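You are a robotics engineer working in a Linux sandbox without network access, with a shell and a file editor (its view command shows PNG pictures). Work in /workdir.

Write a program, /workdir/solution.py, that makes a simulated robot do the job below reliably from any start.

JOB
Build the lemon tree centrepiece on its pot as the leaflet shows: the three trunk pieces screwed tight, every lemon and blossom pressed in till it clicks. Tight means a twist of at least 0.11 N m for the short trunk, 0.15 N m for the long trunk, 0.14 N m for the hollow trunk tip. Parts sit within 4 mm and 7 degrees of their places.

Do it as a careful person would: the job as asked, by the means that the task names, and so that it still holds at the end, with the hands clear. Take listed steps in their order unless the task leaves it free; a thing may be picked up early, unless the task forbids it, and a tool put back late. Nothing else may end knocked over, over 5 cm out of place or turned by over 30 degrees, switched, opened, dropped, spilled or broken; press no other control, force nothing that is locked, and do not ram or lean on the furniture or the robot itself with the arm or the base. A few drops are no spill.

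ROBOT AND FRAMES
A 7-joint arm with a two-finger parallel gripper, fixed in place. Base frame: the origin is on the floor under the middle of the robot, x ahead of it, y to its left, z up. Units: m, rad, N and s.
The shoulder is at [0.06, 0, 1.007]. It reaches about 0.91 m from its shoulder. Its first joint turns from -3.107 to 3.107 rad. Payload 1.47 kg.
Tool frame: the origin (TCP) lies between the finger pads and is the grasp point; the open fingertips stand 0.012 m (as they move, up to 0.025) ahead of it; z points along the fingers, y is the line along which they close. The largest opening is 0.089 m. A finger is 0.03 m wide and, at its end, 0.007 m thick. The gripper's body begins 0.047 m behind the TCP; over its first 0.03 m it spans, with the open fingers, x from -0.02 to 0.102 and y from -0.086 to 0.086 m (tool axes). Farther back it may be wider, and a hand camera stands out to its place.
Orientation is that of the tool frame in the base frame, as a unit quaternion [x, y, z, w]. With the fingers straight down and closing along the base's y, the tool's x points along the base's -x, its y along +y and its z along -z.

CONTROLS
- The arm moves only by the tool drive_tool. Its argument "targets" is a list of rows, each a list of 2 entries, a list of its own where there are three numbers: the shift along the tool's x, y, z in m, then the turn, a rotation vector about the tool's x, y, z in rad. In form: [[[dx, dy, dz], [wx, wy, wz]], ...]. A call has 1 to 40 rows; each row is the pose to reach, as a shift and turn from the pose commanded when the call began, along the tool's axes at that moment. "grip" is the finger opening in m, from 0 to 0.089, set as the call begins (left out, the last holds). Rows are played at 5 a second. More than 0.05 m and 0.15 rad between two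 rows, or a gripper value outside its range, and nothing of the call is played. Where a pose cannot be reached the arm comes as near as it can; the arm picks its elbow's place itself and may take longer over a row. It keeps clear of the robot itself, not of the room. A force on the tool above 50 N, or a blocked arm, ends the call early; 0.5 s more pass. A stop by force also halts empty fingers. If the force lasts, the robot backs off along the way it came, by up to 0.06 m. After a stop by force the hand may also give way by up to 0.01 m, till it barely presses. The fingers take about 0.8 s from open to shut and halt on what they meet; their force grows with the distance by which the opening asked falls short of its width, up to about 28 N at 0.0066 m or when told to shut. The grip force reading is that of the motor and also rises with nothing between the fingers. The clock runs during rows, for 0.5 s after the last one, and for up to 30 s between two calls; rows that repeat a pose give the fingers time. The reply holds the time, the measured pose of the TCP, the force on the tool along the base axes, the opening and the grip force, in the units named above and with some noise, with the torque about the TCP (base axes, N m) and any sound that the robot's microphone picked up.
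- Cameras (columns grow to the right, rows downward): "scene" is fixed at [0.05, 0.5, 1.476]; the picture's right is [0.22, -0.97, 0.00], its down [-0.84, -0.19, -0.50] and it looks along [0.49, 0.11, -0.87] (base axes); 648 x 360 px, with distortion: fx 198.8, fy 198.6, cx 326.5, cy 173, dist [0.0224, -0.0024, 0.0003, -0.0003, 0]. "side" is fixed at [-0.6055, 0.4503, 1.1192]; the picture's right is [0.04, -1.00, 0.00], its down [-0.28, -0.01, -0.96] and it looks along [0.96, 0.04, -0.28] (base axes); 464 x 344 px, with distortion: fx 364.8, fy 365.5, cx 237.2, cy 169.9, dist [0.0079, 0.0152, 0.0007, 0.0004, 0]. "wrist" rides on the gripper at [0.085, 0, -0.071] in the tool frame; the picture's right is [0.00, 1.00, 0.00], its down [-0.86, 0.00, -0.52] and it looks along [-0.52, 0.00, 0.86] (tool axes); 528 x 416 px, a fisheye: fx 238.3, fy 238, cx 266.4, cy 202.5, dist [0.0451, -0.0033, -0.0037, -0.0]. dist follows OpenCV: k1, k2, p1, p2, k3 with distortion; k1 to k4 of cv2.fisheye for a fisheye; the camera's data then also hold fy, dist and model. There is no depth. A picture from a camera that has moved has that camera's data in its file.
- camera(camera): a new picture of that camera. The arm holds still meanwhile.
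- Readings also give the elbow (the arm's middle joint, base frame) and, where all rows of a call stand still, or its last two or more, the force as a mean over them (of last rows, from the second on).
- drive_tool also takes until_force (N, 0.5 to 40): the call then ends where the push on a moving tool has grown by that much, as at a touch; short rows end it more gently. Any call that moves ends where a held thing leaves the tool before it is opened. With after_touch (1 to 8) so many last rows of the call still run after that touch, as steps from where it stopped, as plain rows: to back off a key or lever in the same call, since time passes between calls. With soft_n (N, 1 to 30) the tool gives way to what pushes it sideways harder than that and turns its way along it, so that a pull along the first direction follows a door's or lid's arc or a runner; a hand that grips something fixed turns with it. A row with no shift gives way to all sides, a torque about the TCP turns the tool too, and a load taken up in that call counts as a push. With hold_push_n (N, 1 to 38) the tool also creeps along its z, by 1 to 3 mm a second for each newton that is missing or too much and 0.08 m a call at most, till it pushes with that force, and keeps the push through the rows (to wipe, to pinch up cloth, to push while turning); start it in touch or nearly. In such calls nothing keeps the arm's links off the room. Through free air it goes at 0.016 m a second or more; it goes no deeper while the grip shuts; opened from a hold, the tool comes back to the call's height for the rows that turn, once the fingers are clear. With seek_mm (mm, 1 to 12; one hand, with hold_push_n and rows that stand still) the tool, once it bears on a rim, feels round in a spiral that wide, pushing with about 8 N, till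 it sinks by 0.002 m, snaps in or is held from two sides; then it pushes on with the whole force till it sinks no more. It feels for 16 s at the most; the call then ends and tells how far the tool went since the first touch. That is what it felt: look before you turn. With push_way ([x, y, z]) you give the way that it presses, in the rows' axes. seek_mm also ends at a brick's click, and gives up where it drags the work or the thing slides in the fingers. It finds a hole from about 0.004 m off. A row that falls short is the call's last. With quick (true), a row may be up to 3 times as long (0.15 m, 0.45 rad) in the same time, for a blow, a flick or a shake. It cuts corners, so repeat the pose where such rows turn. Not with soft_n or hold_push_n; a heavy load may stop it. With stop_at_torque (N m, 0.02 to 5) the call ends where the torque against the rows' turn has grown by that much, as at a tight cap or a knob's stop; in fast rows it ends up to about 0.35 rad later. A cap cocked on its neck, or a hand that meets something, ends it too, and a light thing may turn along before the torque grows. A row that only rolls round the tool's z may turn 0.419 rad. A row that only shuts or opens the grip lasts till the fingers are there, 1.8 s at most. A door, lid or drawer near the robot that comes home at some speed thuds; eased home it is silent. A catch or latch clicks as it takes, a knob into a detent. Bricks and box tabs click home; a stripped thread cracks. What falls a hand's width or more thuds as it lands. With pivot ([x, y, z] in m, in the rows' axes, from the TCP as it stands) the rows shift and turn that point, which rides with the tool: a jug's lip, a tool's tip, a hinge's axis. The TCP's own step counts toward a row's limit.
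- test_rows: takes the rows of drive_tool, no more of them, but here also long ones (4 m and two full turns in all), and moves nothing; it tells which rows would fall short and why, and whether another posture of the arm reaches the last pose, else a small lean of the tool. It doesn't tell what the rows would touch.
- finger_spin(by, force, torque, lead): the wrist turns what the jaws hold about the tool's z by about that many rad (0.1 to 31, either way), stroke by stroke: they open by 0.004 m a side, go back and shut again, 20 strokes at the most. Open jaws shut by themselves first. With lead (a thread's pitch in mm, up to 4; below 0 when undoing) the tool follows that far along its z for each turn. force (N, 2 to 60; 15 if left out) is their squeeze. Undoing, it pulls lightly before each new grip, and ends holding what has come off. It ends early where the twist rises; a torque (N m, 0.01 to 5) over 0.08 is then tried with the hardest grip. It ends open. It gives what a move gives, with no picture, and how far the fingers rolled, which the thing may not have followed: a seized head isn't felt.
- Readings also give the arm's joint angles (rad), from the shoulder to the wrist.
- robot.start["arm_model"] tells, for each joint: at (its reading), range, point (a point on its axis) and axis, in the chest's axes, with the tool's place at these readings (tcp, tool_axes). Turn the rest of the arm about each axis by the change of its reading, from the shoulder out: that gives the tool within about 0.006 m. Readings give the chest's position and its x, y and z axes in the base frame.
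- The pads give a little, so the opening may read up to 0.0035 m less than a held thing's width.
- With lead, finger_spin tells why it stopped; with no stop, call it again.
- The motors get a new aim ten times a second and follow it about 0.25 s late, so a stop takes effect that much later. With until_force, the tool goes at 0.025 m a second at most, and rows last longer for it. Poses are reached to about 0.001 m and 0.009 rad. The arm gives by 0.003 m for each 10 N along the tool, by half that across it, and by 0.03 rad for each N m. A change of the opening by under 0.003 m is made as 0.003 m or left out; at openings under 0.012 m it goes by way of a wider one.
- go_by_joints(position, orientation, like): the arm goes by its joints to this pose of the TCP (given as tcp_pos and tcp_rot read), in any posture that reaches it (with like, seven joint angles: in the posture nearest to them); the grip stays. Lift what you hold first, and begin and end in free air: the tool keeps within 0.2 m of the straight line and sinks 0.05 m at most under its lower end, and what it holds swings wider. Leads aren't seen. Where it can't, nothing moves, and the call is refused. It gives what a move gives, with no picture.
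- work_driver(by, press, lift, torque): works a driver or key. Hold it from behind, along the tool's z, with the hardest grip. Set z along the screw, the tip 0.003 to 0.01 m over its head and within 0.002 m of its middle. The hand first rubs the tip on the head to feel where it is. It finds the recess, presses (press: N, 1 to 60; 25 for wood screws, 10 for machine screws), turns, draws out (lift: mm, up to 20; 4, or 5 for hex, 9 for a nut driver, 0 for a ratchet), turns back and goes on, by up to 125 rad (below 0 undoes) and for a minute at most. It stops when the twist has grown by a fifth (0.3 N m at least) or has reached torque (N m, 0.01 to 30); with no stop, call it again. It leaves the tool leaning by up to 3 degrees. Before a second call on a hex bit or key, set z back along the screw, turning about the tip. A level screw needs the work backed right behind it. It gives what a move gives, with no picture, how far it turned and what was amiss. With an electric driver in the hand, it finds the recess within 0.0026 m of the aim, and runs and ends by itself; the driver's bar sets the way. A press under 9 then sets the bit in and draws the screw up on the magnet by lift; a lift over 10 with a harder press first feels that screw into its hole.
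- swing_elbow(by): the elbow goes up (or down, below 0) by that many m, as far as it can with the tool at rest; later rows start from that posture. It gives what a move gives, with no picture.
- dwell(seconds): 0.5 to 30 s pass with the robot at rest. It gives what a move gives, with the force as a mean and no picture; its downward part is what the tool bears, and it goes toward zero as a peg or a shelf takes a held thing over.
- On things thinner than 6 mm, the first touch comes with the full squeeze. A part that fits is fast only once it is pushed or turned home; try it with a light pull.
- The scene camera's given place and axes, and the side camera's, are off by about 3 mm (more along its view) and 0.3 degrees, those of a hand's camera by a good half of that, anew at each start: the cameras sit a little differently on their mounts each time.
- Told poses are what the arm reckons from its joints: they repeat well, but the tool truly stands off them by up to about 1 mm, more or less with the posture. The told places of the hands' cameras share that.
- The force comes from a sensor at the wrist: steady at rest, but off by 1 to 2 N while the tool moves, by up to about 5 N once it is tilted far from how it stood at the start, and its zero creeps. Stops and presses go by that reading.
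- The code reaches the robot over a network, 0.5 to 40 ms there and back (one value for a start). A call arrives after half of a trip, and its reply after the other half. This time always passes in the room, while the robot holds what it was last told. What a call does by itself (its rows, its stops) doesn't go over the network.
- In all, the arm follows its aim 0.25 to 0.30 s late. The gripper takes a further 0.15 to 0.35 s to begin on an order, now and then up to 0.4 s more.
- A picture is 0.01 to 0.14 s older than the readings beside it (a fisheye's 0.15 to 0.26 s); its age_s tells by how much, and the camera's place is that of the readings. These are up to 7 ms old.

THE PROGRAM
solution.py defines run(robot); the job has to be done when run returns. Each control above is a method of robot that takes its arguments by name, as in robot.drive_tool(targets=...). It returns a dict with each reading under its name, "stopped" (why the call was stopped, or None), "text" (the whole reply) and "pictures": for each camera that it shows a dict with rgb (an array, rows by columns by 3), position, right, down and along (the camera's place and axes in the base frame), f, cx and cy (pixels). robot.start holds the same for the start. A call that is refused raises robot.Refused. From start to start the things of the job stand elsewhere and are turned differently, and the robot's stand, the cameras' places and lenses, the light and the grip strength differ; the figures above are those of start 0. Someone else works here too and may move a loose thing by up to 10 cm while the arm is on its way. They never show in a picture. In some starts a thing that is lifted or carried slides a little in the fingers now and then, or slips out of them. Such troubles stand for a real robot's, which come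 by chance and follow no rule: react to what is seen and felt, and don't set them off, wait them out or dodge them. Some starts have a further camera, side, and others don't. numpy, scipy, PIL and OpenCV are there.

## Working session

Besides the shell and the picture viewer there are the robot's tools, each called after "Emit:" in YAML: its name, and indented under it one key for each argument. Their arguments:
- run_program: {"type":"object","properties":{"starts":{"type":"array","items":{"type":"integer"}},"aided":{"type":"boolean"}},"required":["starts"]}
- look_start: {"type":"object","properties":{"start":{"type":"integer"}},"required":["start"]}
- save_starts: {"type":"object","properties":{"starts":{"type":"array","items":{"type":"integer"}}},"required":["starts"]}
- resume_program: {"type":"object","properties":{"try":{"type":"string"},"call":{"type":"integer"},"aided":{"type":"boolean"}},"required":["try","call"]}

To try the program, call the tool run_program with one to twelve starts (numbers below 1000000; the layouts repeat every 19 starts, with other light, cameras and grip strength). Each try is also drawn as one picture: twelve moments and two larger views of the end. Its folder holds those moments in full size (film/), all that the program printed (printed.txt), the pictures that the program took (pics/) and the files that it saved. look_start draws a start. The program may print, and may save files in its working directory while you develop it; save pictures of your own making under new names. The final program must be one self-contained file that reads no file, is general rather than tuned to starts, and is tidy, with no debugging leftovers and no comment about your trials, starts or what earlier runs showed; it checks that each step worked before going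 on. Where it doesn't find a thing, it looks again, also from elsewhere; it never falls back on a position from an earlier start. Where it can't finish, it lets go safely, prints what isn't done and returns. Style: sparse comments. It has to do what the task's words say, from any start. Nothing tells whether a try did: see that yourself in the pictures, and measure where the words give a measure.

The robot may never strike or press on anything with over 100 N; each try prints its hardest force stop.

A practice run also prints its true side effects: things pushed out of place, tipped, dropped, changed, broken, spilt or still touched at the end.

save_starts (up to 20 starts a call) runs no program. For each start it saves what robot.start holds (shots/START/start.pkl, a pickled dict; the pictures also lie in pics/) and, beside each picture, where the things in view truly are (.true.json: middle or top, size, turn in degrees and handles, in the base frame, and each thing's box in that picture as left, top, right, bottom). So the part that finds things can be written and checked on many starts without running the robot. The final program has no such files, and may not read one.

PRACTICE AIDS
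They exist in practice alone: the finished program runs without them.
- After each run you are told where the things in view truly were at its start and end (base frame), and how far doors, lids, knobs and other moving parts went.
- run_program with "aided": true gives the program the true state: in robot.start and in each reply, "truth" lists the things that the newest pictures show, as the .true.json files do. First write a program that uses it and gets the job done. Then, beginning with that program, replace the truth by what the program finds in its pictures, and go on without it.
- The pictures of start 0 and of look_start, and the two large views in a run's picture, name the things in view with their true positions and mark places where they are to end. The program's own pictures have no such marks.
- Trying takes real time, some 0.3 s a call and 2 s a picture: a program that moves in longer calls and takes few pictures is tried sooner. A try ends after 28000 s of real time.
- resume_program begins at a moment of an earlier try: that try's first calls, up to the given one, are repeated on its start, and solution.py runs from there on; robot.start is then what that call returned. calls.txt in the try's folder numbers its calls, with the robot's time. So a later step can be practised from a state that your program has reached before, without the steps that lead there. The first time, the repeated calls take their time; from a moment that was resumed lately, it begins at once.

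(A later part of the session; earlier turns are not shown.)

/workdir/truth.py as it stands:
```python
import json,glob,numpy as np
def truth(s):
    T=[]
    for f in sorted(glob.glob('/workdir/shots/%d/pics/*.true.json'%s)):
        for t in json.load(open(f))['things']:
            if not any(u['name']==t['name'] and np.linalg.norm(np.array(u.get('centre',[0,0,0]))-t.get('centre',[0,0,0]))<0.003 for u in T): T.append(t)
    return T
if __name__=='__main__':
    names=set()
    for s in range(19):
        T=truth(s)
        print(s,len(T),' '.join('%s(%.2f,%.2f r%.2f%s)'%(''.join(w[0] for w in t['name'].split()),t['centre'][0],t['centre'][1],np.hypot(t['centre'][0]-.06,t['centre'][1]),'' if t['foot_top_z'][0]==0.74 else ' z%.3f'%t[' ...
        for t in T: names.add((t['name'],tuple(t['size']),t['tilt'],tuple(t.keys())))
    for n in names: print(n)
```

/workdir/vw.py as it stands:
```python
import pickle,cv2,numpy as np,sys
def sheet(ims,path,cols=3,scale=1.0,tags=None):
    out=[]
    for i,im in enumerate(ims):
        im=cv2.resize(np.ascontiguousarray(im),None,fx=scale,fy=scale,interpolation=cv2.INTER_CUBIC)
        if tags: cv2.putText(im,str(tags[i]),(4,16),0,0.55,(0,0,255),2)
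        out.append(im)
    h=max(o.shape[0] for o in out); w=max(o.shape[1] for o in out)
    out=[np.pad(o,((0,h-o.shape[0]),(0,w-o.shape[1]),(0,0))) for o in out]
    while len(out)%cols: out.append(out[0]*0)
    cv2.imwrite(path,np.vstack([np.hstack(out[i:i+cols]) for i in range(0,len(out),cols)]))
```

```bash
cd /workdir && cat src/g_build.py src/h_plan.py
```

```text
# ---------------------------------------------------------------- the scene

KIT = [SHORT_TRUNK, LARGE_WREATH, LONG_TRUNK] + [LEMON] * 7 + [BLOSSOM] * 4 + [SMALL_WREATH, TRUNK_TIP, LEAFY_LEMON]


class Scene:
    """What stands where, and the moves and looks that find it out."""

    def __init__(self, robot):
        self.hand = Hand(robot)
        self.fixed, self.loose, self.built = np.zeros((0, 3)), [], []
        self.held = self.table = self.front = None

    def cloud(self, without=None):
        return np.concatenate([self.fixed] + [p.points for p in self.loose + self.built if p is not without])

    def reach(self, p, R):
        """Goes to a pose if there is a free way to it."""
        hand = self.hand
        poses = route(self.cloud(), (hand.p, hand.R), hand.joints, (p, R), hand.width, self.held)
        if poses is None:
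            return False
        step = 0.025 if self.held else 0.045
        if not hand.is_at(*poses[0], 0.004):
            hand.slide(poses[0][0] - hand.p, step)
        if not hand.is_at(*poses[-1], 0.012):
            hand.follow(poses[1:], step)
        try:
            hand.jump(*poses[-1])
        except Refusal:
            hand.follow(poses[-1:], step)
        if not hand.is_at(p, R, 0.003):
            hand.slide(p - hand.p, min(step, 0.03))
        return True

    def travel(self, *poses):
        if not any(self.reach(*pose) for pose in poses):
            raise Trouble("there is no free way")

    def look_from(self, poses):
        return [self.hand.look() for pose in poses if self.reach(*pose)]

    @staticmethod
    def outlook(direction, radius, z, turn, tilt=0.0):
        return np.r_[(SHOULDER + radius * level(direction))[:2], z], orientation(direction + turn, tilt)

    def find_pot(self):
        hand, views = self.hand, []
        for radius, directions in ((0.38, (-0.7, 0, 0.7)), (0.45, (1.2, 0.35, -0.35, -1.2))):
            for direction in directions:
                hand.jump(*self.outlook(direction, radius, 1.05, 2.9))
                views.append(hand.look())
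            colour = table_colour(views, TABLE_TINT, [0.16, 0.12, 0.08, 0.05, 0.03])
            hand.tint = TABLE_TINT if colour is None else colour / colour[0]
            for view in views:
                view.classify(hand.tint)
            chart = Chart(views, (0.4, 0), 0.7, 0.005)
            for foot, _ in chart.peaks(chart.standing(POT), 0.4, 0.1):
                return Part(POT, foot)
        raise Trouble("the pot was not found")

    def calibrate_on(self, pot):
        hand, views, ahead = self.hand, [], heading(pot.base)
        poses = [(pot.at(0.27), turn, 0) for turn in (2.6, 0.5, -1.6)]
        poses += [(pot.at(0.16), turn, 0) for turn in (-2.6, -0.9, 0.9, 2.6)]
        poses += [(pot.at(0.2) + 0.07 * side * level(ahead + np.pi / 2), 2.6, 0) for side in (-1, 1)]
        poses += [(pot.at(0.2) - 0.07 * level(ahead), 0, 0.3)]
        for p, turn, tilt in poses:
            hand.jump(p, orientation(ahead + turn, tilt))
            views.append(hand.look())
        hand.mount, pot = calibrate(pot, views, hand.mount)
        note("mount", mm(hand.mount), pot.base)  # DEV
        self.built = [pot]

    def survey(self, thorough=False):
        """Finds the tree and the parts that are still to be built in."""
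        pot = self.built[0]
        ahead = heading(pot.base)
        poses = [self.outlook(ahead + a, 0.38, 1.05, 2.9) for a in (1.1, 0.55, 0, -0.55, -1.1)]
        poses += [self.outlook(ahead + a, 0.58, 1.07, 0, 0.3) for a in (-0.8, -0.27, 0.27, 0.8)]
        if thorough:
            poses += [self.outlook(ahead + a, 0.5, 1.06, 1.5 * np.sign(a)) for a in (0.9, 0.4, -0.4, -0.9)]
        views = self.look_from(poses)
        if len(views) < 3:
            raise Trouble("the table cannot be overlooked")
        self.follow_tree(views)
        chart = Chart([v.past(self.built) for v in views], pot.base, 0.72, 0.003)
        if self.table is None:
            self.table = chart.table_top()
            foot, self.front = Chart(views, pot.base, 0.7, 0.005).leaflet(ahead)
            self.fixed = np.r_[leaflet_points(foot, self.front), fence_points(self.table),
                               chart.trays(chart.within(self.table))]
        wanted = list(KIT)
        for part in self.built[1:]:
            wanted.remove(part.kind)
        self.loose = identify(chart, chart.within(self.table), wanted)
        for part in self.loose: note("found", part.kind.name, part.base, "%.2f" % part.match, "" if part.upright else part.axis)  # DEV
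        if len(self.loose) < len(wanted) and not thorough:
            self.survey(True)

    def follow_tree(self, views):
        """Moves the tree to where these views show its green top, if that is clearly elsewhere."""
        base = self.built[0].base
        height, radius = (0.114, 0.086) if len(self.built) > 2 else (0.069, 0.0616)
        chart = Chart(views, base, 0.24)
        score = chart.share("green", height, (radius - 0.014, radius - 0.002)) - chart.share(
            "green", height, (radius + 0.004, radius + 0.016))
        for foot, value in chart.peaks(score * (apart(chart.grid, base) < 0.13), 0.2, 1, 1):
            note("tree", mm(foot - base), value)  # DEV
            if apart(foot, base) > 0.012 and score[len(score) // 2, len(score) // 2] < 0.7 * value:
                self.shift_tree(foot - base)

    def shift_tree(self, shift):
        for part in self.built:
            part.base = part.base + shift * [1, 1, 0]

    def measure(self, part, views, spread):
        found = fit(part, views, spread)
        if found.match < 0.3 and part.kind.period:
            found = fit(turned_to_match(part, views), views, spread)
        note("measure", part.kind.name, mm(found.base - part.base), mm(rotvec(found.turn @ part.turn.T)), "%.2f" % found.match, found.base, versus(found, views[-1]))  # DEV
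        if found.match < 0.22:
            raise Trouble(f"the {part.kind.name} is not where it was")
        return found

    def measure_tree(self, part, views):
        """Measures a part of the tree anew, and moves the rest along with it."""
        above = [p for p in self.built if p.base[2] > part.base[2]]
        found = self.measure(part, [v.past(above) for v in views],
                             [0.002, 0.002, 0.001, 0.002, 0.002, 0.05 * bool(part.kind.period)])
        self.shift_tree(found.base - part.base)
        part.base, part.turn = found.base, found.turn

    def look_at_tree(self):
        top = self.built[0].base * [1, 1, 0] + (max(p.points[:, 2].max() for p in self.built) + 0.06) * UP
        views = self.look_from([(top, orientation(heading(top) + turn)) for turn in (2.1, 0, -2.1)])
        if not views:
            raise Trouble("the tree cannot be overlooked")
        return views

    def in_front(self, view, part):
        return [p for p in self.loose + self.built if p is not part and apart(p.base, part.base) < 0.25
                and np.linalg.norm(p.at(0.03) - view.eye) < np.linalg.norm(part.at(0.03) - view.eye)]

    def check_neighbours(self, view, part):
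        for other in self.loose:
            if other is not part and apart(other.base, part.base) < 0.2:
                if is_gone(other, view.past(self.in_front(view, other))):
                    raise Trouble(f"a {other.kind.name} has moved")

    def check_hold(self):
        if self.hand.width < self.held.kind.width - 0.008:
            kind, self.held = self.held.kind, None
            raise Trouble(f"the {kind.name} is not in the hand")

    def look_in_hand(self):
        """Takes a picture and follows a slide of the held part; returns the view past that part."""
        view = self.hand.look()
        self.check_hold()
        guess, close = self.held.carried(view.tcp, view.tool), view.limited_to(view.round_fingers)
        firm = fit(guess, [close], [0.0003, 0.0003, 0.0003, 0.004, 0.006, 0.01], view.tool, reaches=(3, 2, 2))
        slid = fit(guess, [close], [0.002, 0.0005, 0.004, 0.005, 0.05, 0.01], view.tool, reaches=(12, 7, 4, 2.5, 2))
        found = slid if slid.match > firm.match + 0.08 else firm
        for f in (firm, slid): note("held", f is found, mm(f.seen_from(view.tcp, view.tool).base - self.held.base), mm(view.tool.T @ rotvec(f.turn @ guess.turn.T)), "%.2f" % f.match, versus(f, view))  # DEV
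        self.held = found.seen_from(view.tcp, view.tool)
        return view.past([found])


# ---------------------------------------------------------------- choosing a grip

TILTS = (0, 0.15, -0.15, 0.3, -0.3, 0.42, -0.45, 0.52, 0.62, -0.6, 0.75, -0.75, 0.9, -0.9, 1.05, -1.05, 1.2, -1.2,
         1.35, -1.35, 1.57, -1.57)
SPINS = np.arange(0, 2 * np.pi, np.pi / 12)
PICK_GAP = 0.016
RELEASE_GAP = 0.006


@dataclass(eq=False)
class Seat:
    """Where a part's foot ends, on the part that bears it. entry: how far it slides in, or on, to get there."""
    kind: Kind
    bearer: Part
    offset: np.ndarray
    entry: float
    turn: np.ndarray = field(default_factory=lambda: np.eye(3))

    @property
    def place(self):
        return Part(self.kind, self.bearer.base + self.bearer.turn @ self.offset, self.turn)


def socket_seats(kind, bearer, offsets):
    return [Seat(kind, bearer, s - SOCKET * UP, SOCKET, rot(bearing(bearer.turn @ s) * UP)) for s in offsets]


def table_seats(kind, cloud, table):
    """The freest spots on the table for standing a part down."""
    spots = np.array([SHOULDER + r * level(a) for r in np.arange(0.34, 0.67, 0.04) for a in np.arange(-2, 2, 0.06)])
    inside = np.array([cv2.pointPolygonTest(table, (float(x), float(y)), True) for x, y, _ in spots])
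    room = np.minimum(cdist(spots[:, :2], cloud[::3, :2]).min(1), inside - 0.02).clip(max=0.13)
    room -= 0.05 * abs(apart(spots, SHOULDER) - 0.48)
    seats = []
    while room.max() > kind.radius + 0.005 and len(seats) < 3:
        spot = spots[room.argmax()]
        seats.append(Seat(kind, Part(kind, np.r_[spot[:2], TABLE]), np.zeros(3), 0.0))
        room[apart(spots, spot) < 0.1] = 0
    return seats


def grips(cloud, part, tilt):
    """The freest grips on a part with this tilt: (ease, pose in the hand)."""
    kind = part.kind
    if part.upright:
        choices = [(kind.grip_depth, spin) for spin in SPINS] if abs(tilt) < 1.3 else []
    else:
        choices = product((0.012, 0.009, 0.006), (0, np.pi)) if abs(tilt) > 0.7 else []
    found = []
    for depth, spin in choices:
        held = spun(in_hand(kind, tilt, depth), spin)
        firmness = 1 if part.upright else (depth / 0.012) ** 1.5
        found.append((firmness * ease(cloud, part, held, kind.width + PICK_GAP, (0, 0.03, 0.07)), held))
    return sorted((g for g in found if g[0] > 0), key=lambda g: -g[0])[:6 if kind.period else 1]


def landing(cloud, held, seats):
    """The freest way to bring a held part to one of these seats: (ease, seat, spin)."""
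    kind = held.kind
    # Spins count from the hand, so that one of them lies squarely between a socket's neighbours.
    spins = np.arange(0, 6.28, kind.period) if kind.period else SPINS + bearing(held.turn[1]) - np.pi / 2
    return max(((ease(cloud, spun(seat.place, spin), held, kind.width + RELEASE_GAP, (0, 0.025, 0.06)), seat, spin)
                for seat, spin in product(seats, spins)), key=lambda option: option[0], default=(-1, None, 0))


def best_grip(cloud, part, seats):
    """The grip that leaves the hand the most room both at a part and at a seat, or None."""
    best, chosen = -np.inf, None
    for tilt in TILTS:
        if best < 1.3 - abs(tilt):
            for first, held in grips(cloud, part, tilt):
                second = landing(cloud, held, seats)[0]
                score = min(first, second) + 0.1 * (first + second) - abs(tilt)
                if second > 0 and score > best:
                    best, chosen = score, held
    if chosen: note("plan", part.kind.name, part.base, "score %.2f" % best, "tilt %.2f" % np.arcsin(-chosen.axis[0]), "entry", seats[0].entry)  # DEV
    return chosen
```

```bash
cd /workdir && cat src/i_build.py; cat devtail.py; cat build.sh; cat ed.py; cat ev.py
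```

```text
# ---------------------------------------------------------------- building

TIGHT = {SHORT_TRUNK: 0.11, LONG_TRUNK: 0.15, TRUNK_TIP: 0.14}
GIVE = 0.00055
ATTEMPTS = 10


class Builder(Scene):
    def __init__(self, robot):
        super().__init__(robot)
        self.setbacks, self.origin = 0, None

    def foot(self):
        return self.hand.p + self.hand.R @ self.held.base

    # -- picking

    def plan(self, seats):
        """A part for one of these seats and a grip; failing that, a grip for standing it down elsewhere first."""
        kind = seats[0].kind
        parts = sorted((p for p in self.loose if p.kind is kind), key=lambda p: apart(p.base, SHOULDER))
        parts = parts[len(seats) - 1::-1] + parts[len(seats):]
        for direct, part in product((True, False), parts):
            cloud = self.cloud(part)
            held = best_grip(cloud, part, seats if direct else table_seats(kind, cloud, self.table))
            if held is not None:
                return part, held
        raise Trouble(f"no {kind.name} can be reached" if parts else f"no {kind.name} was found")

    def pick(self, part, held, wary):
        hand, kind, guess, views = self.hand, part.kind, copy(part), []
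        lean = 0.0 if part.upright else 0.06
        spread = [0.004, 0.004, 0.002, lean, lean, 2 * lean + 0.05 * bool(kind.period)]

        def look_again():
            view = hand.look()
            if not views and wary:
                self.check_neighbours(view, part)
            views.append(view.past(self.in_front(view, part)))
            self.measure(part, views[-1:], spread)
            found = self.measure(guess, views, spread)
            part.base, part.turn = found.base, found.turn if part.upright else resting(found.axis)

        hand.grip(kind.width + PICK_GAP)
        p, R = tool_pose(part, held)
        overhead = -(R @ LENS) * [1, 1, 0]
        self.travel(*[(p + rise * UP + share * overhead, R) for rise in (0.1, 0.15, 0.07) for share in (0.75, 0.35, 0)])
        look_again()
        p, R = tool_pose(part, held)
        above = max(0.035, part.points[:, 2].max() + 0.012 - (p + 0.025 * R[:, 2])[2])
        self.travel((p + above * UP, R), (p + 0.7 * above * UP, R))
        look_again()
        middle = held.at(kind.grip_height)
        hand.steer(middle, part.at(kind.grip_height) + (hand.p - p)[2] * UP, 0.001)
        hand.steer(middle, part.at(kind.grip_height), 0.0006)
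        look_again()
        hand.steer(middle, part.at(kind.grip_height))
        self.held, self.setbacks, self.origin = part.seen_from(hand.p, hand.R), 0, part
        self.loose.remove(part)
        hand.grip(0)
        self.check_hold()
        hand.slide(0.035 * UP, 0.012)
        self.look_in_hand()

    # -- placing

    def bear_down(self, zero, force, floor, step=0.002):
        """Lowers the held part until it bears with this force, clicks or reaches the floor; gives way sideways."""
        hand, clicks = self.hand, self.hand.clicks
        for _ in range(40):
            load = hand.force - zero
            if load[2] >= force or self.foot()[2] <= floor or hand.clicks > clicks:
                break
            aside = 0.0002 * (load - np.clip(load, -0.7, 0.7)) * [1, 1, 0]
            down = min(step, GIVE * (force - load[2]) + 0.0004) if load[2] > 1 else step
            if hand.shift(aside - down * UP, rest=2):
                raise Trouble("the hand was stopped as it pushed")
        return hand.force[2] - zero[2]

    def unload(self, zero):
        for _ in range(4):
            load = self.hand.force - zero
            if np.linalg.norm(load) < 1.5:
                return
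            self.hand.shift(load * [0.0002, 0.0002, 0.85 * GIVE], step=0.004, rest=2)

    def approach(self, seat, spin):
        """Brings the held part just over its seat, measuring both on the way."""
        views = []
        for stops in (((0.04, 0.3), (0.04, 0), (0.07, 0), (0.1, 0)), ((0.015, 0),), ((0.015, 0),)):
            p, R = tool_pose(spun(seat.place, spin), self.held)
            if len(views) == 2 and np.linalg.norm(rotvec(R @ self.hand.R.T)) < 0.025:
                return
            overhead = -(R @ LENS) * [1, 1, 0]
            self.travel(*[(p + (seat.entry + rise) * UP + share * overhead, R) for rise, share in stops])
            views.append(self.look_in_hand())
            if seat.entry and seat.kind not in WREATHS and unit(views[-1].eye - seat.place.at(seat.entry))[2] > 0.45:
                self.measure_tree(seat.bearer, views)

    def feel_in(self, seat):
        """Tries the likeliest spots with light touches until the held part enters; returns the force at rest."""
        hand, aim = self.hand, seat.place.base + seat.entry * UP
        ticks = np.arange(-0.003, 0.0031, 0.0001)
        spots = aim + np.stack(np.meshgrid(ticks, ticks, [0.0]), -1).reshape(-1, 3)
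        odds = np.exp(-0.5 * (apart(spots, aim) / 0.0008) ** 2) + 0.01 * np.exp(-apart(spots, aim) / 0.001)
        rim, rise = aim[2], 0.003
        for touch in range(16 + 12 * self.setbacks):
            hand.steer(self.held.base, np.r_[spots[odds.argmax(), :2], rim + rise])
            zero = hand.force
            self.bear_down(zero, 1.5, rim - 0.004, 0.0015)
            self.check_hold()
            foot, load = self.foot(), hand.force - zero
            note("peck", touch, mm(foot - aim), load)  # DEV
            if foot[2] < rim - 0.0033:
                return zero
            rim, rise = (foot[2] if touch == 0 else max(rim, foot[2])), 0.0012
            odds *= 1 - 0.97 * np.exp(-(apart(spots, foot) / 0.00055) ** 4)
            # A chamfer pushes toward the hole.
            odds *= np.exp(unit((spots - foot)[:, :2]) @ load[:2] / max(load[2], 1.5))
            hand.slide(0.003 * UP)
        raise Trouble(f"the {seat.kind.name} does not go in")

    def let_go(self, zero):
        self.unload(zero)
        kind, self.held = self.held.kind, None
        self.hand.grip(kind.width + RELEASE_GAP)

    def put_down(self):
        """Stands the held part on a free spot of the table or, failing that, puts it back where it was."""
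        hand, kind, cloud = self.hand, self.held.kind, self.cloud()
        room, seat, spin = landing(cloud, self.held, table_seats(kind, cloud, self.table))
        if room <= 0 or self.setbacks > 2:
            seat, spin = Seat(kind, self.origin, np.zeros(3), 0.0, self.origin.turn), 0
        part = spun(seat.place, spin)
        self.approach(seat, spin)
        hand.steer(self.held.base, part.base + 0.005 * UP, 0.002)
        zero = hand.force
        self.bear_down(zero, 1.5, part.base[2] - 0.012, 0.0015)
        part.base = np.r_[self.foot()[:2], part.base[2]]
        self.loose.append(part)
        self.let_go(zero)
        hand.grip(kind.width + PICK_GAP)
        hand.slide(0.06 * UP, 0.012)

    def place(self, seats):
        """Puts the held part into one of these seats and returns that; puts it down if this grip will not do."""
        hand, kind = self.hand, self.held.kind
        room, seat, spin = landing(self.cloud(), self.held, seats)
        if room <= 0:
            return self.put_down()
        self.approach(seat, spin)
        clicks, floor = hand.clicks, seat.place.base[2]
        zero = self.feel_in(seat)
        if kind in WREATHS:
            hand.shift((floor + 0.004 - self.foot()[2]) * UP, step=0.0015, rest=2, until_force=3)
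        load = self.bear_down(zero, 4, floor - 0.006) if hand.clicks == clicks else 4
        note("down", mm(self.foot() - seat.place.base), load)  # DEV
        self.check_hold()
        if load < 2 or self.foot()[2] > floor + 0.009:
            raise Trouble(f"the {kind.name} does not come to its seat")
        if kind not in TRUNKS + WREATHS and hand.clicks == clicks:
            self.bear_down(zero, 26, floor - 0.006)
            note("pressed", mm(self.foot() - seat.place.base), hand.force - zero, hand.clicks - clicks)  # DEV
        part = Part(kind, seat.place.base, hand.R @ self.held.turn if kind.period else np.eye(3))
        part.fast = kind in WREATHS or (kind not in TRUNKS and hand.clicks > clicks)
        self.built.append(part)
        if kind in TRUNKS:
            self.unload(zero)
            part.base = np.r_[self.foot()[:2], floor]
        self.let_go(zero)
        return seat

    # -- fastening

    def come_over(self, part, grips, width, height):
        """Brings the upright hand to a height over its freest grip on a part that is built in; returns that grip."""
        cloud = self.cloud(part)
        held = max(grips, key=lambda held: ease(cloud, part, held, width, (0, 0.025, 0.06)))
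        p, R = tool_pose(part, held)
        self.hand.slide(0.05 * UP, 0.012)
        self.hand.grip(width)
        self.travel((p + height * UP, R))
        return held

    def screw_tight(self, part):
        hand, kind = self.hand, part.kind
        upright = in_hand(kind, 0, kind.grip_depth)
        offset = hand.p + hand.R @ upright.base - part.base
        if between(hand.R[:, 2], -UP) > 0.03 or np.abs(offset - THREAD * UP).max() > 0.004:
            self.come_over(part, [spun(upright, spin) for spin in SPINS], kind.width + PICK_GAP, 0.06)
        hand.steer(upright.base, part.base + THREAD * UP, 0.0005)
        R = rot(max(hand.joints[6] - 2.0, 0) * UP) @ hand.R
        left = 2 * np.pi * THREAD / PITCH + 9
        while left > 0.5:
            stopped = hand.call("finger_spin", by=min(left, 31.0), force=15.0, torque=0.12, lead=1000 * PITCH)
            left -= np.inf if stopped else max(hand.reading["fingers rolled"], 3)
        # The thread turns on stiffly for a few degrees; it is home once a fresh grip meets a high twist at once.
        for _ in range(3):
            hand.go(hand.p, R, rest=1)
            zero, twists = hand.twist, []
            hand.grip(0)
            while len(twists) < 12 and max(twists, default=0) < 0.27:
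                hand.shift(np.zeros(3), turn=-0.03 * UP, rest=2)
                twists.append(hand.twist - zero)
            note("twists", np.round(twists, 2))  # DEV
            hand.grip(kind.width + RELEASE_GAP)
            if max(twists[:3]) > 0.2 and max(twists) > 0.23:
                return
        if max(twists) < TIGHT[kind] + 0.03:
            raise Trouble(f"the {kind.name} does not come tight")

    def press_home(self, part):
        """Presses on a part's top with the shut fingers until it clicks."""
        hand, top = self.hand, max(shape.points[:, 2].max() for shape in part.kind.shapes)
        turn = orientation(0).T
        under = Part(part.kind, (fingertip(0) + top) * UP, turn)
        held = self.come_over(part, [spun(under, spin) for spin in SPINS], 0.0, 0.035)
        self.held, clicks = held, hand.clicks
        try:
            hand.steer(held.base, part.base + 0.009 * UP, 0.001)
            zero = hand.force
            self.bear_down(zero, 34, part.base[2] - 0.008)
            note("topped", mm(self.foot() - part.base), hand.force - zero, hand.clicks - clicks)  # DEV
            self.unload(zero)
        finally:
            self.held = None
        if hand.clicks == clicks:
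            raise Trouble(f"the {part.kind.name} does not click")

    def fasten(self, part):
        if not part.fast:
            (self.screw_tight if part.kind in TRUNKS else self.press_home)(part)
            part.fast = True
        self.hand.slide(0.06 * UP, 0.012)

    def inspect(self):
        """Measures the tree's two topmost trunk pieces or wreaths anew."""
        views = self.look_at_tree()
        for part in [p for p in self.built if p.kind in TRUNKS + WREATHS][-2:]:
            if part.kind in WREATHS or part is self.built[-1]:
                self.measure_tree(part, views)

    # -- the job

    def recover(self):
        """Backs off after a setback and, unless it tries once more with what it holds, takes stock again."""
        hand = self.hand
        self.setbacks += 1
        if self.held is not None:
            hand.call("dwell", seconds=1.0)
            if hand.width < self.held.kind.width - 0.008:
                self.held = None
        if hand.p[2] < 1.05:
            hand.shift(0.04 * UP, step=0.012)
        if self.held is not None and self.setbacks > 1:
            self.put_down()
        if self.held is None:
            self.survey()

    def mount(self, seats):
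        """Builds one part into one of these seats, and strikes that seat off."""
        seat, trouble = None, None
        for attempt in range(ATTEMPTS):
            try:
                if trouble:
                    trouble = None
                    self.recover()
                if seat is None:
                    if self.held is None:
                        self.pick(*self.plan(seats), wary=attempt == 0)
                    seat = self.place(seats)
                if seat is not None:
                    self.fasten(self.built[-1])
                    if seat.kind in TRUNKS + WREATHS:
                        self.inspect()
                    seats.remove(seat)
                    return self.built[-1]
            except Trouble as error:
                trouble = error
                print("Setback:", trouble)
        raise trouble or Trouble(f"no grip brings the {seats[0].kind.name} to its seat")

    def fill(self, seats):
        return [self.mount(seats) for _ in range(len(seats))][-1]

    def build(self):
        self.calibrate_on(self.find_pot())
        self.survey()
        pot = self.built[0]
        short = self.fill([Seat(SHORT_TRUNK, pot, 0.07 * UP, 0.016)])
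        large = self.fill([Seat(LARGE_WREATH, short, 0.032 * UP, STUD, rot(self.front * UP))])
        long = self.fill([Seat(LONG_TRUNK, large, HUB * UP, 0.016)])
        self.fill(socket_seats(LEMON, large, LOWER_SOCKETS))
        self.fill(socket_seats(BLOSSOM, large, BLOSSOM_SOCKETS))
        facing = self.front + np.pi + wrap(bearing(large.turn[:, 0]) - self.front, np.pi / 2)
        small = self.fill([Seat(SMALL_WREATH, long, 0.06 * UP, STUD, rot(facing * UP))])
        tip = self.fill([Seat(TRUNK_TIP, small, HUB * UP, 0.016)])
        self.fill(socket_seats(LEMON, small, UPPER_SOCKETS))
        self.fill([Seat(LEAFY_LEMON, tip, (0.046 - SOCKET) * UP, SOCKET)])


def run(robot):
    try:
        Builder(robot).build()
    except Trouble as trouble:
        print("Not done:", trouble)


# ================= dev harness
import pickle, traceback, time
np.set_printoptions(precision=4, suppress=True, linewidth=220)
_log = open("log.txt", "w"); _meta = []; _state = {"n": 0, "truth": None}
def note(*a): _log.write("#%d " % _state["n"] + " ".join(map(str, a)) + "\n"); _log.flush()
def mm(v): return np.round(np.asarray(v) * 1e3, 1)
_print = print
def print(*a): note("PRINT", *a); _print(*a)
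_KNOWN = ('time_s','tcp_pos','tcp_rot','force','ft_torque','width','grasp_force','joint angles','elbow','chest position','chest axes',"joints allow a turn about the tool's z of",'mean force','stopped')
class Spy:
    def __init__(s, robot): s.r = robot; s.start = robot.start; s.Refused = robot.Refused
    def __getattr__(s, name):
        def call(**k):
            try: r = getattr(s.r, name)(**k)
            except s.Refused as e: note("   REFUSED", name, e); raise
            _state["n"] += 1
            if name == "camera": _state["truth"] = r.get("truth"); return r
            if name != "test_rows":
                extra = [l[:130] for l in r["text"].split("\n") if l.split(":")[0] not in _KNOWN]
                opts = {a: b for a, b in k.items() if a not in ("targets", "position", "orientation", "like", "seconds")}
                if name != "dwell" or extra:
                    note("  >", name[:5], *opts.values(), "t%.0f" % r["time_s"], mm(r["tcp_pos"]), "M" if "mean force" in r else "F", np.round(r.get("mean force", r["force"]), 1), "Tz", r["ft_torque"][2], "w", r["width"], (r["stopped"] or "")[:70], extra or "")
            return r
        return call
_look = Hand.look
def _spy_look(self, *a, **k):
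    v = _look(self, *a, **k); v.n = _state["n"]; v.truth = _state["truth"]
    _meta.append((v.n, self.p, self.R, self.width, self.mount.copy(), self.tint, v.truth)); return v
Hand.look = _spy_look
_run = run
def run(robot):
    t0 = time.time()
    try: _run(Spy(robot))
    except BaseException: note(traceback.format_exc()); raise
    finally: pickle.dump(_meta, open("meta.pkl", "wb")); note("END real %.0f s" % (time.time() - t0))
_NAME = {LEMON:'lemon pick',BLOSSOM:'blossom pick',SHORT_TRUNK:'short trunk',LONG_TRUNK:'long trunk',TRUNK_TIP:'hollow trunk tip',LARGE_WREATH:'large leaf wreath',SMALL_WREATH:'small leaf wreath'}
_MID = {LEMON:.037,BLOSSOM:.0255,SHORT_TRUNK:.039,LONG_TRUNK:.053,TRUNK_TIP:.023,LARGE_WREATH:.015,SMALL_WREATH:.015}
def versus(part, view):
    T = [t for t in (getattr(view, "truth", None) or []) if t["name"] == _NAME.get(part.kind)]
    if not T: return ""
    c = part.at(_MID[part.kind]); t = min(T, key=lambda t: np.linalg.norm(c - t["centre"]))
    return "| true-me %s tilt %s/%.1f" % (mm(t["centre"] - c), t.get("tilt"), np.degrees(between(part.axis, UP)))

# resume support: DONE parts are taken as built (from truth), MOUNT/TINT known
def resume_with(count, mount, tint, pot_xy, first=None):
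    global _run
    def go(robot):
        robot.start["pictures"] = robot.camera(camera="wrist")["pictures"]
        b = Builder(robot); b.hand.mount = np.array(mount); b.hand.tint = np.array(tint)
        T = robot.camera(camera="scene")["truth"] + robot.camera(camera="wrist")["truth"]
        c = np.r_[pot_xy, TABLE]
        yaw = lambda name: rot(np.radians([t["yaw"] for t in T if t["name"] == name][0]) * UP)
        stack = [Part(POT, c)]
        for i, kind in enumerate([SHORT_TRUNK, LARGE_WREATH, LONG_TRUNK] + [LEMON] * 4 + [BLOSSOM] * 4 + [SMALL_WREATH, TRUNK_TIP] + [LEMON] * 3):
            if i >= count: break
            if kind is SHORT_TRUNK: p = Part(kind, c + .07 * UP)
            elif kind is LARGE_WREATH: p = big = Part(kind, c + .102 * UP, yaw("large leaf wreath"))
            elif kind is LONG_TRUNK: p = Part(kind, c + .132 * UP)
            elif kind is SMALL_WREATH: p = sm = Part(kind, c + .192 * UP, yaw("small leaf wreath"))
            elif kind is TRUNK_TIP: p = Part(kind, c + .222 * UP)
            elif i < 7: p = Part(kind, big.base + big.turn @ LOWER_SOCKETS[i - 3] - SOCKET * UP)
            elif i < 11: p = Part(kind, big.base + big.turn @ BLOSSOM_SOCKETS[i - 7] - SOCKET * UP)
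            else: p = Part(kind, sm.base + sm.turn @ UPPER_SOCKETS[i - 13] - SOCKET * UP)
            p.fast = True; stack.append(p)
        b.built = list(stack); todo = stack[1:]
        b.find_pot = lambda: None; b.calibrate_on = lambda pot: None
        mount0 = b.mount
        def fake(seats):
            if todo:
                p = todo.pop(0); seats.remove(min(seats, key=lambda s: apart(s.place.base, p.base))); return p
            return mount0(seats)
        b.mount = fake
        if first: first(b)
        try: b.build()
        except Trouble as t: print("Not done:", t)
    _run = go
#!/bin/bash
# build.sh final | build.sh dev [extra files]
cd /workdir
if [ "$1" = final ]; then cat src/[a-z]_*.py | grep -v '  # DEV$' > solution.py; else shift; cat src/[a-z]_*.py "$@" devtail.py > solution.py; fi
python3 -c "import ast;ast.parse(open('solution.py').read())" && wc -l solution.py
def sub(f,a,b,n=1):
    f='/workdir/src/'+f if not f.startswith('/') else f
    s=open(f).read(); assert s.count(a)>=1,(f,a); open(f,'w').write(s.replace(a,b,n))
def cut(f,a,b,new):
    f='/workdir/src/'+f if not f.startswith('/') else f
    s=open(f).read(); i=s.index(a); j=s.index(b,i) if b else len(s); open(f,'w').write(s[:i]+new+s[j:])
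"""Checks identify() on the surveys of earlier runs against the truth."""
import sys,re,time,builtins
import dv
from dv import *
G=dv.__dict__; G['note']=lambda *a:None; builtins.mm=lambda v:np.round(np.asarray(v)*1e3,1)
NAME={LEMON:'lemon pick',LEAFY_LEMON:'lemon pick',BLOSSOM:'blossom pick',SHORT_TRUNK:'short trunk',LONG_TRUNK:'long trunk',TRUNK_TIP:'hollow trunk tip',LARGE_WREATH:'large leaf wreath',SMALL_WREATH:'small leaf wreath'}
KIND={v:k for k,v in NAME.items() if k is not LEAFY_LEMON}
MID={LEMON:.037,LEAFY_LEMON:.037,BLOSSOM:.0255,SHORT_TRUNK:.039,LONG_TRUNK:.053,TRUNK_TIP:.023,LARGE_WREATH:.015,SMALL_WREATH:.015}
def surveys(d):
    return [int(n) for n in re.findall(r'#(\d+) tree',open(d+'/log.txt').read())]
def scene(d,n):
    meta=pickle.load(open(d+'/meta.pkl','rb')); ns=surveys(d); prev=max([m for m in ns if m<n],default=0)
    ms=[]
    for m in reversed([m for m in meta if prev<m[0]<=n]):
        if m[1][2]<1.04 or len(ms)==(9 if prev==0 else 13): break
        ms.append(m[0])
    V=list(loadrun(d,(min(ms),n)).values())
    pot=np.array(re.search(r'mount .*\] \[(.*)\]',open(d+'/log.txt').read()).group(1).split(),float)
    T={}
    for v in V:
        for t in v.truth or []:
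            if t['centre'][2]>.7: T[t['name'],tuple(np.round(t['centre'],2))]=t
    T=[t for i,t in enumerate(T.values()) if all(np.linalg.norm(np.subtract(t['centre'],u['centre']))>.008 for u in list(T.values())[:i])]
    built=[Part(POT,pot)]; loose=[]
    for t in T:
        k=KIND[t['name']]; c=np.array(t['centre'])
        if apart(c,pot)<.08 and c[2]>.82 and t['tilt']<10: built.append(Part(k,c-MID[k]*UP,rot(np.radians(t['yaw'])*UP)))
        else: loose.append(t)
    return V,built,loose
def nearest(p,T):
    c=p.at(MID[p.kind]); U=[t for t in T if t['name']==NAME[p.kind]]
    if not U: return None,1
    t=min(U,key=lambda t:np.linalg.norm(c-t['centre'])); return t,np.linalg.norm(c-t['centre'])
def chart_of(V,built):
    ch=Chart([v.past(built) for v in V],built[0].base,.72,.003); return ch,ch.within(ch.table_top())
def check(d,n):
    V,built,T=scene(d,n); t0=time.time(); ch,area=chart_of(V,built); wanted=list(KIT)
    for p in built[1:]: wanted.remove(p.kind)
    F=identify(ch,area,wanted); out=[]; used=[]
    for p in F:
        t,e=nearest(p,T); tilt=np.degrees(between(p.axis,UP)); ok=e<.009 and abs(tilt-t['tilt'])<25
        if ok: used.append(t)
        if p.kind is LEAFY_LEMON: 
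            if ok: out.append('LEAFY?')
        elif not ok: out.append('FALSE %s %s %.2f e%.0f'%(p.kind.name,'up' if p.upright else 'ly',p.match,e*1e3))
        elif not p.upright: out.append('%s~%.2f/%.0f'%(p.kind.name[:7],p.match,e*1e3))
    out+=['MISS %s t%d %s'%(t['name'],t['tilt'],t['centre']) for t in T if t not in used]
    if not any(p.kind is LEAFY_LEMON for p in F) and LEAFY_LEMON in wanted: out.append('MISS leafy')
    print(os.path.basename(d),n,len(V),'%.0fs'%(time.time()-t0),'; '.join(out),flush=True)
if __name__=='__main__':
    for a in sys.argv[1:]:
        pat,_,which=a.partition(':')
        for d in sorted(glob.glob('/workdir/runs/'+pat+'*')):
            ns=surveys(d)
            for n in ([ns[int(i)] for i in which.split(',') if int(i)<len(ns)] if which else ns): check(d,n)
```

```bash
cd /workdir && cat mock.py dv.py x_drop.py; ls runs; free -m; df -h /workdir | tail -1
```

```text
"""Kinematic stand-in for the robot: tests planning and control flow without pictures."""
import sys,time,re,builtins
builtins.mm=lambda v:np.round(np.asarray(v)*1e3,1); builtins.versus=lambda *a:''
import dv
from dv import *
G=dv.__dict__
class Robot:
    class Refused(Exception): pass
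    def __init__(s):
        s.p=np.array([.52,-.05,1.03]); s.R=orientation(0); s.w=.0888; s.F=0; s.tz=0; s.n=0; s.q=posture(s.p,s.R); s.looks=0
        s.start=s.read(); s.start['pictures']={'wrist':dict(right=s.R[:,1],down=s.R[:,0],along=-s.R[:,2],position=s.p)}
    def read(s,text='',stopped=None,**k):
        s.n+=1; q=posture(s.p,s.R); s.q=s.q if q is None else q
        return {'tcp_pos':s.p.copy(),'tcp_rot':Rotation.from_matrix(s.R).as_quat(),'width':s.w,'force':[0,0,s.F],'ft_torque':[0,0,s.tz],'joint angles':s.q,'text':text,'stopped':stopped,**k}
    def go_by_joints(s,position,orientation,like): s.p=np.array(position); s.R=Rotation.from_quat(orientation).as_matrix(); s.F=0; return s.read()
    def dwell(s,seconds): return s.read()
    def finger_spin(s,**k): s.p[2]-=.005; return s.read(stopped='x',**{'fingers rolled':25})
    def drive_tool(s,targets,grip=None,**k):
        d,w=map(np.array,targets[-1]); s.p=s.p+s.R@d; s.R=s.R@rot(w); text=''
        s.tz=.3 if abs(w[2])>.02 and s.w<.001 else 0
        if grip is not None: s.w=grip if grip>0 or B.held is None else B.held.kind.width
        s.F=0
        if B.held is not None and s.floor is not None:
            s.F=max(0,(s.floor-(s.p+s.R@B.held.base)[2])*1800)
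            if s.F>8 and B.held.kind not in TRUNKS+WREATHS: text='heard: snap'
        return s.read(text)
    floor=None
def trial(scene,verbose=False):
    global B
    pot,leaf,front,table,trays,parts=scene
    robot=Robot(); B=Builder(robot); log=[]
    G['note']=lambda *a: log.append(' '.join(map(str,a))) if a[0]=='plan' else None
    def look(): robot.looks+=1; return V()
    class V:
        def __init__(s): s.tcp,s.tool,s.eye,s.round_fingers=robot.p,robot.R,robot.p,None
        def past(s,a): return s
        limited_to=past
    B.hand.look=look; G['fit']=lambda g,*a,**k:Part(g.kind,g.base,g.turn,.8); G['is_gone']=lambda *a:False
    B.find_pot=lambda:None; B.calibrate_on=lambda p:None; B.survey=lambda:None
    B.built=[Part(POT,pot)]; B.front=front; B.table=table; B.fixed=np.r_[leaflet_points(leaf,front),fence_points(table),trays]; B.loose=[copy(p) for p in parts]
    ap=B.approach
    def approach(seat,spin): robot.floor=None; ap(seat,spin); robot.floor=seat.place.base[2]+THREAD*(seat.kind in TRUNKS and seat.entry>0)
    B.approach=approach; lg=B.let_go
    def let_go(z): lg(z); robot.floor=None
    B.let_go=let_go; t=time.time()
    try: B.build(); res='ok'
    except Trouble as e: res='FAIL %s at %d'%(e,len(B.built))
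    short=' '.join('%s%s/%s%s'%(l.split()[1][:2],*re.search(r'score (\S+) tilt (\S+)',l).groups(),'*' if l.endswith('entry 0.0') else '') for l in log)
    print(res,'calls',robot.n,'looks',robot.looks,'%.0fs'%(time.time()-t),short if verbose or res!='ok' else re.findall(r'\S+\*',short),flush=True)
def scene_of(run,rng=(40,66)):
    d=glob.glob('/workdir/runs/*'+run)[-1]; f='/tmp/scene_%s.pkl'%os.path.basename(d)
    if not os.path.exists(f):
        G['note']=lambda *a:None
        pot=np.array(re.search(r'mount .*\] \[(.*)\]',open(d+'/log.txt').read()).group(1).split(),float)
        vs=list(loadrun(d,rng).values()); ch=Chart([v.past([Part(POT,pot)]) for v in vs],pot,.72,.003); T=ch.table_top()
        leaf,front=Chart(vs,pot,.7,.005).leaflet(heading(pot))
        pickle.dump((pot,leaf,front,T,ch.trays(ch.within(T)),[(p.kind.name,p.base,p.turn) for p in identify(ch,ch.within(T),KIT)]),open(f,'wb'))
    s=pickle.load(open(f,'rb')); return (*s[:5],[Part(KINDS[n],b,t) for n,b,t in s[5]])
if __name__=='__main__':
    for run in sys.argv[1:]: print(run,end=' '); trial(scene_of(run),True)
import glob,pickle
note=print
exec(''.join(open(f).read() for f in sorted(glob.glob('/workdir/src/[a-z]_*.py'))))
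np.set_printoptions(precision=4,suppress=True,linewidth=200)
from vw import sheet
from truth import truth
M0=np.r_[LENS,rotvec(np.array([[0,1,0],[-SIGHT[2],0,SIGHT[0]],SIGHT]).T)]
def load(path,mount=M0,tint=None):
    L=pickle.load(open(path,'rb'))
    V=[View(l[1],np.array(l[2]),Rotation.from_quat(l[3]).as_matrix(),l[4],mount,TABLE_TINT) for l in L]
    if tint is None:
        c=table_colour(V[:3],TABLE_TINT,[.16,.12,.08,.05,.03]); tint=c/c[0]
    for v,l in zip(V,L): v.classify(tint); v.tag=l[0]; v.truth=l[5] if len(l)>5 else None
    return V,tint
def paint(v):
    o=np.zeros_like(v.rgb)
    for k,c in (('yellow',(0,255,255)),('green',(0,200,0)),('white',(255,255,255)),('brown',(0,0,255)),('table',(110,80,60))): o+=v.maps[k][...,None]*c
    o=np.clip(o,0,255); o[~v.usable]*=.3; return o.astype(np.uint8)
def bgr(v,g=.7): return (255*(v.rgb[...,::-1]/255)**g).astype(np.uint8).copy()
def tri(vs,px):
    A=np.zeros((3,3));b=np.zeros(3)
    for v,p in zip(vs,px):
        d=v.ray(np.array(p,float)); M=np.eye(3)-np.outer(d,d); A+=M; b+=M@v.eye
    X=np.linalg.solve(A,b); return X,[(v.project(X)-p).round(1) for v,p in zip(vs,px)]
def draw(v,parts,h=70,sc=3,c=None):
    if c is None: c=v.project(parts[0].at(parts[0].kind.height/2))
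    x,y=np.clip(c,h,[528-h,416-h]).astype(int); im=cv2.resize(bgr(v)[y-h:y+h,x-h:x+h],None,fx=sc,fy=sc,interpolation=cv2.INTER_CUBIC)
    for p in parts:
        P,N,E,W=trace(p,v,2)
        for q,e,w in zip(v.project(p.base+P@p.turn.T),E,W):
            f=lambda q:tuple((((q-[x-h,y-h]+.5)*sc-.5)*16).round().astype(int).tolist())
            cv2.circle(im,f(q),14,(255,0,0) if w>.4 else (0,0,255),-1,cv2.LINE_AA,4)
    return im
import json,os
def loadrun(d,only=None):
    if not os.path.isdir(d): d=glob.glob('/workdir/runs/*'+d)[-1]
    meta=pickle.load(open(d+'/meta.pkl','rb'))
    files=sorted(glob.glob(d+'/pics/*_wrist.png'),key=lambda f:int(os.path.basename(f).split('_')[0]))[-len(meta):]
    F=dict(zip([m[0] for m in meta],files)); V={}
    for n,p,R,w,mount,tint,tr in meta:
        if only is not None and not only[0]<=n<=only[1]: continue
        pic=json.load(open(F[n][:-4]+'.json')); pic['rgb']=cv2.imread(F[n])[...,::-1]
        v=View(pic,p,R,w,meta[-1][4],meta[-1][5]); v.n=n; v.truth=tr; v.width=w; V[n]=v
    return V

KINDS={k.name:k for k in KIT+[POT]} 
def found(d,n):
    import re
    if not os.path.isdir(d): d=glob.glob('/workdir/runs/*'+d)[-1]
    out=[]
    for l in open(d+'/log.txt'):
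        m=re.match(r'#(\d+) found (.*) \[(.*?)\] ',l)
        if m and int(m.group(1))==n: out.append(Part(KINDS[m.group(2)],np.array(m.group(3).split(),float)))
    return out

def _exp(robot):
    b = Builder(robot); hand = b.hand
    b.calibrate_on(b.find_pot()); b.survey()
    rng = np.random.default_rng(int(b.built[0].base[0] * 1e6))
    for kind in (BLOSSOM, SHORT_TRUNK, BLOSSOM, LONG_TRUNK, TRUNK_TIP, LEAFY_LEMON, BLOSSOM, LEMON, SMALL_WREATH):
        try:
            parts = [p for p in b.loose if p.kind is kind]; part = parts[rng.integers(len(parts))]
            cloud = b.cloud(part); seats = table_seats(kind, cloud, b.table)
            held = best_grip(cloud, part, seats)
            if held is None: continue
            b.pick(part, held, False)
            way = unit((np.r_[b.table.mean(0), 0] - hand.p) * [1, 1, 0] + rng.normal(size=3) * [.1, .1, 0])
            hand.slide(rng.uniform(0, .05) * UP + .001)
            hand.shift(.04 * way, step=.01, grip=float(kind.width + .02)); b.held = None
            hand.call("dwell", seconds=2.); hand.slide(.05 * UP)
        except Trouble as t:
            print("Setback", t); b.held = None; hand.grip(.08); hand.slide(.05 * UP)
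    note("FINAL"); b.survey(True)
_run = _exp
002_start0
003_start0
004_start0
005_start0
006_start0
007_start0
008_start0
009_start20
009_start21
009_start22
009_start23
009_start27
009_start32
009_start33
009_start36
010_start27
010_start32
011_start21
011_start32
012_start21
012_start27
012_start32
012_start36
013_start21
014_start21
015_start21
016_start21
017_start36
018_start21
018_start27
018_start32
018_start36
019_start36
020_start32
021_start38
021_start39
021_start41
021_start42
021_start43
021_start44
022_start39
023_start45
023_start46
023_start47
023_start48
023_start49
023_start50
               total        used        free      shared  buff/cache   available
Mem:            3984         336        3427          13         450        3648
Swap:              0           0           0
/dev/vda        252G  2.5G   79G   4% /
```

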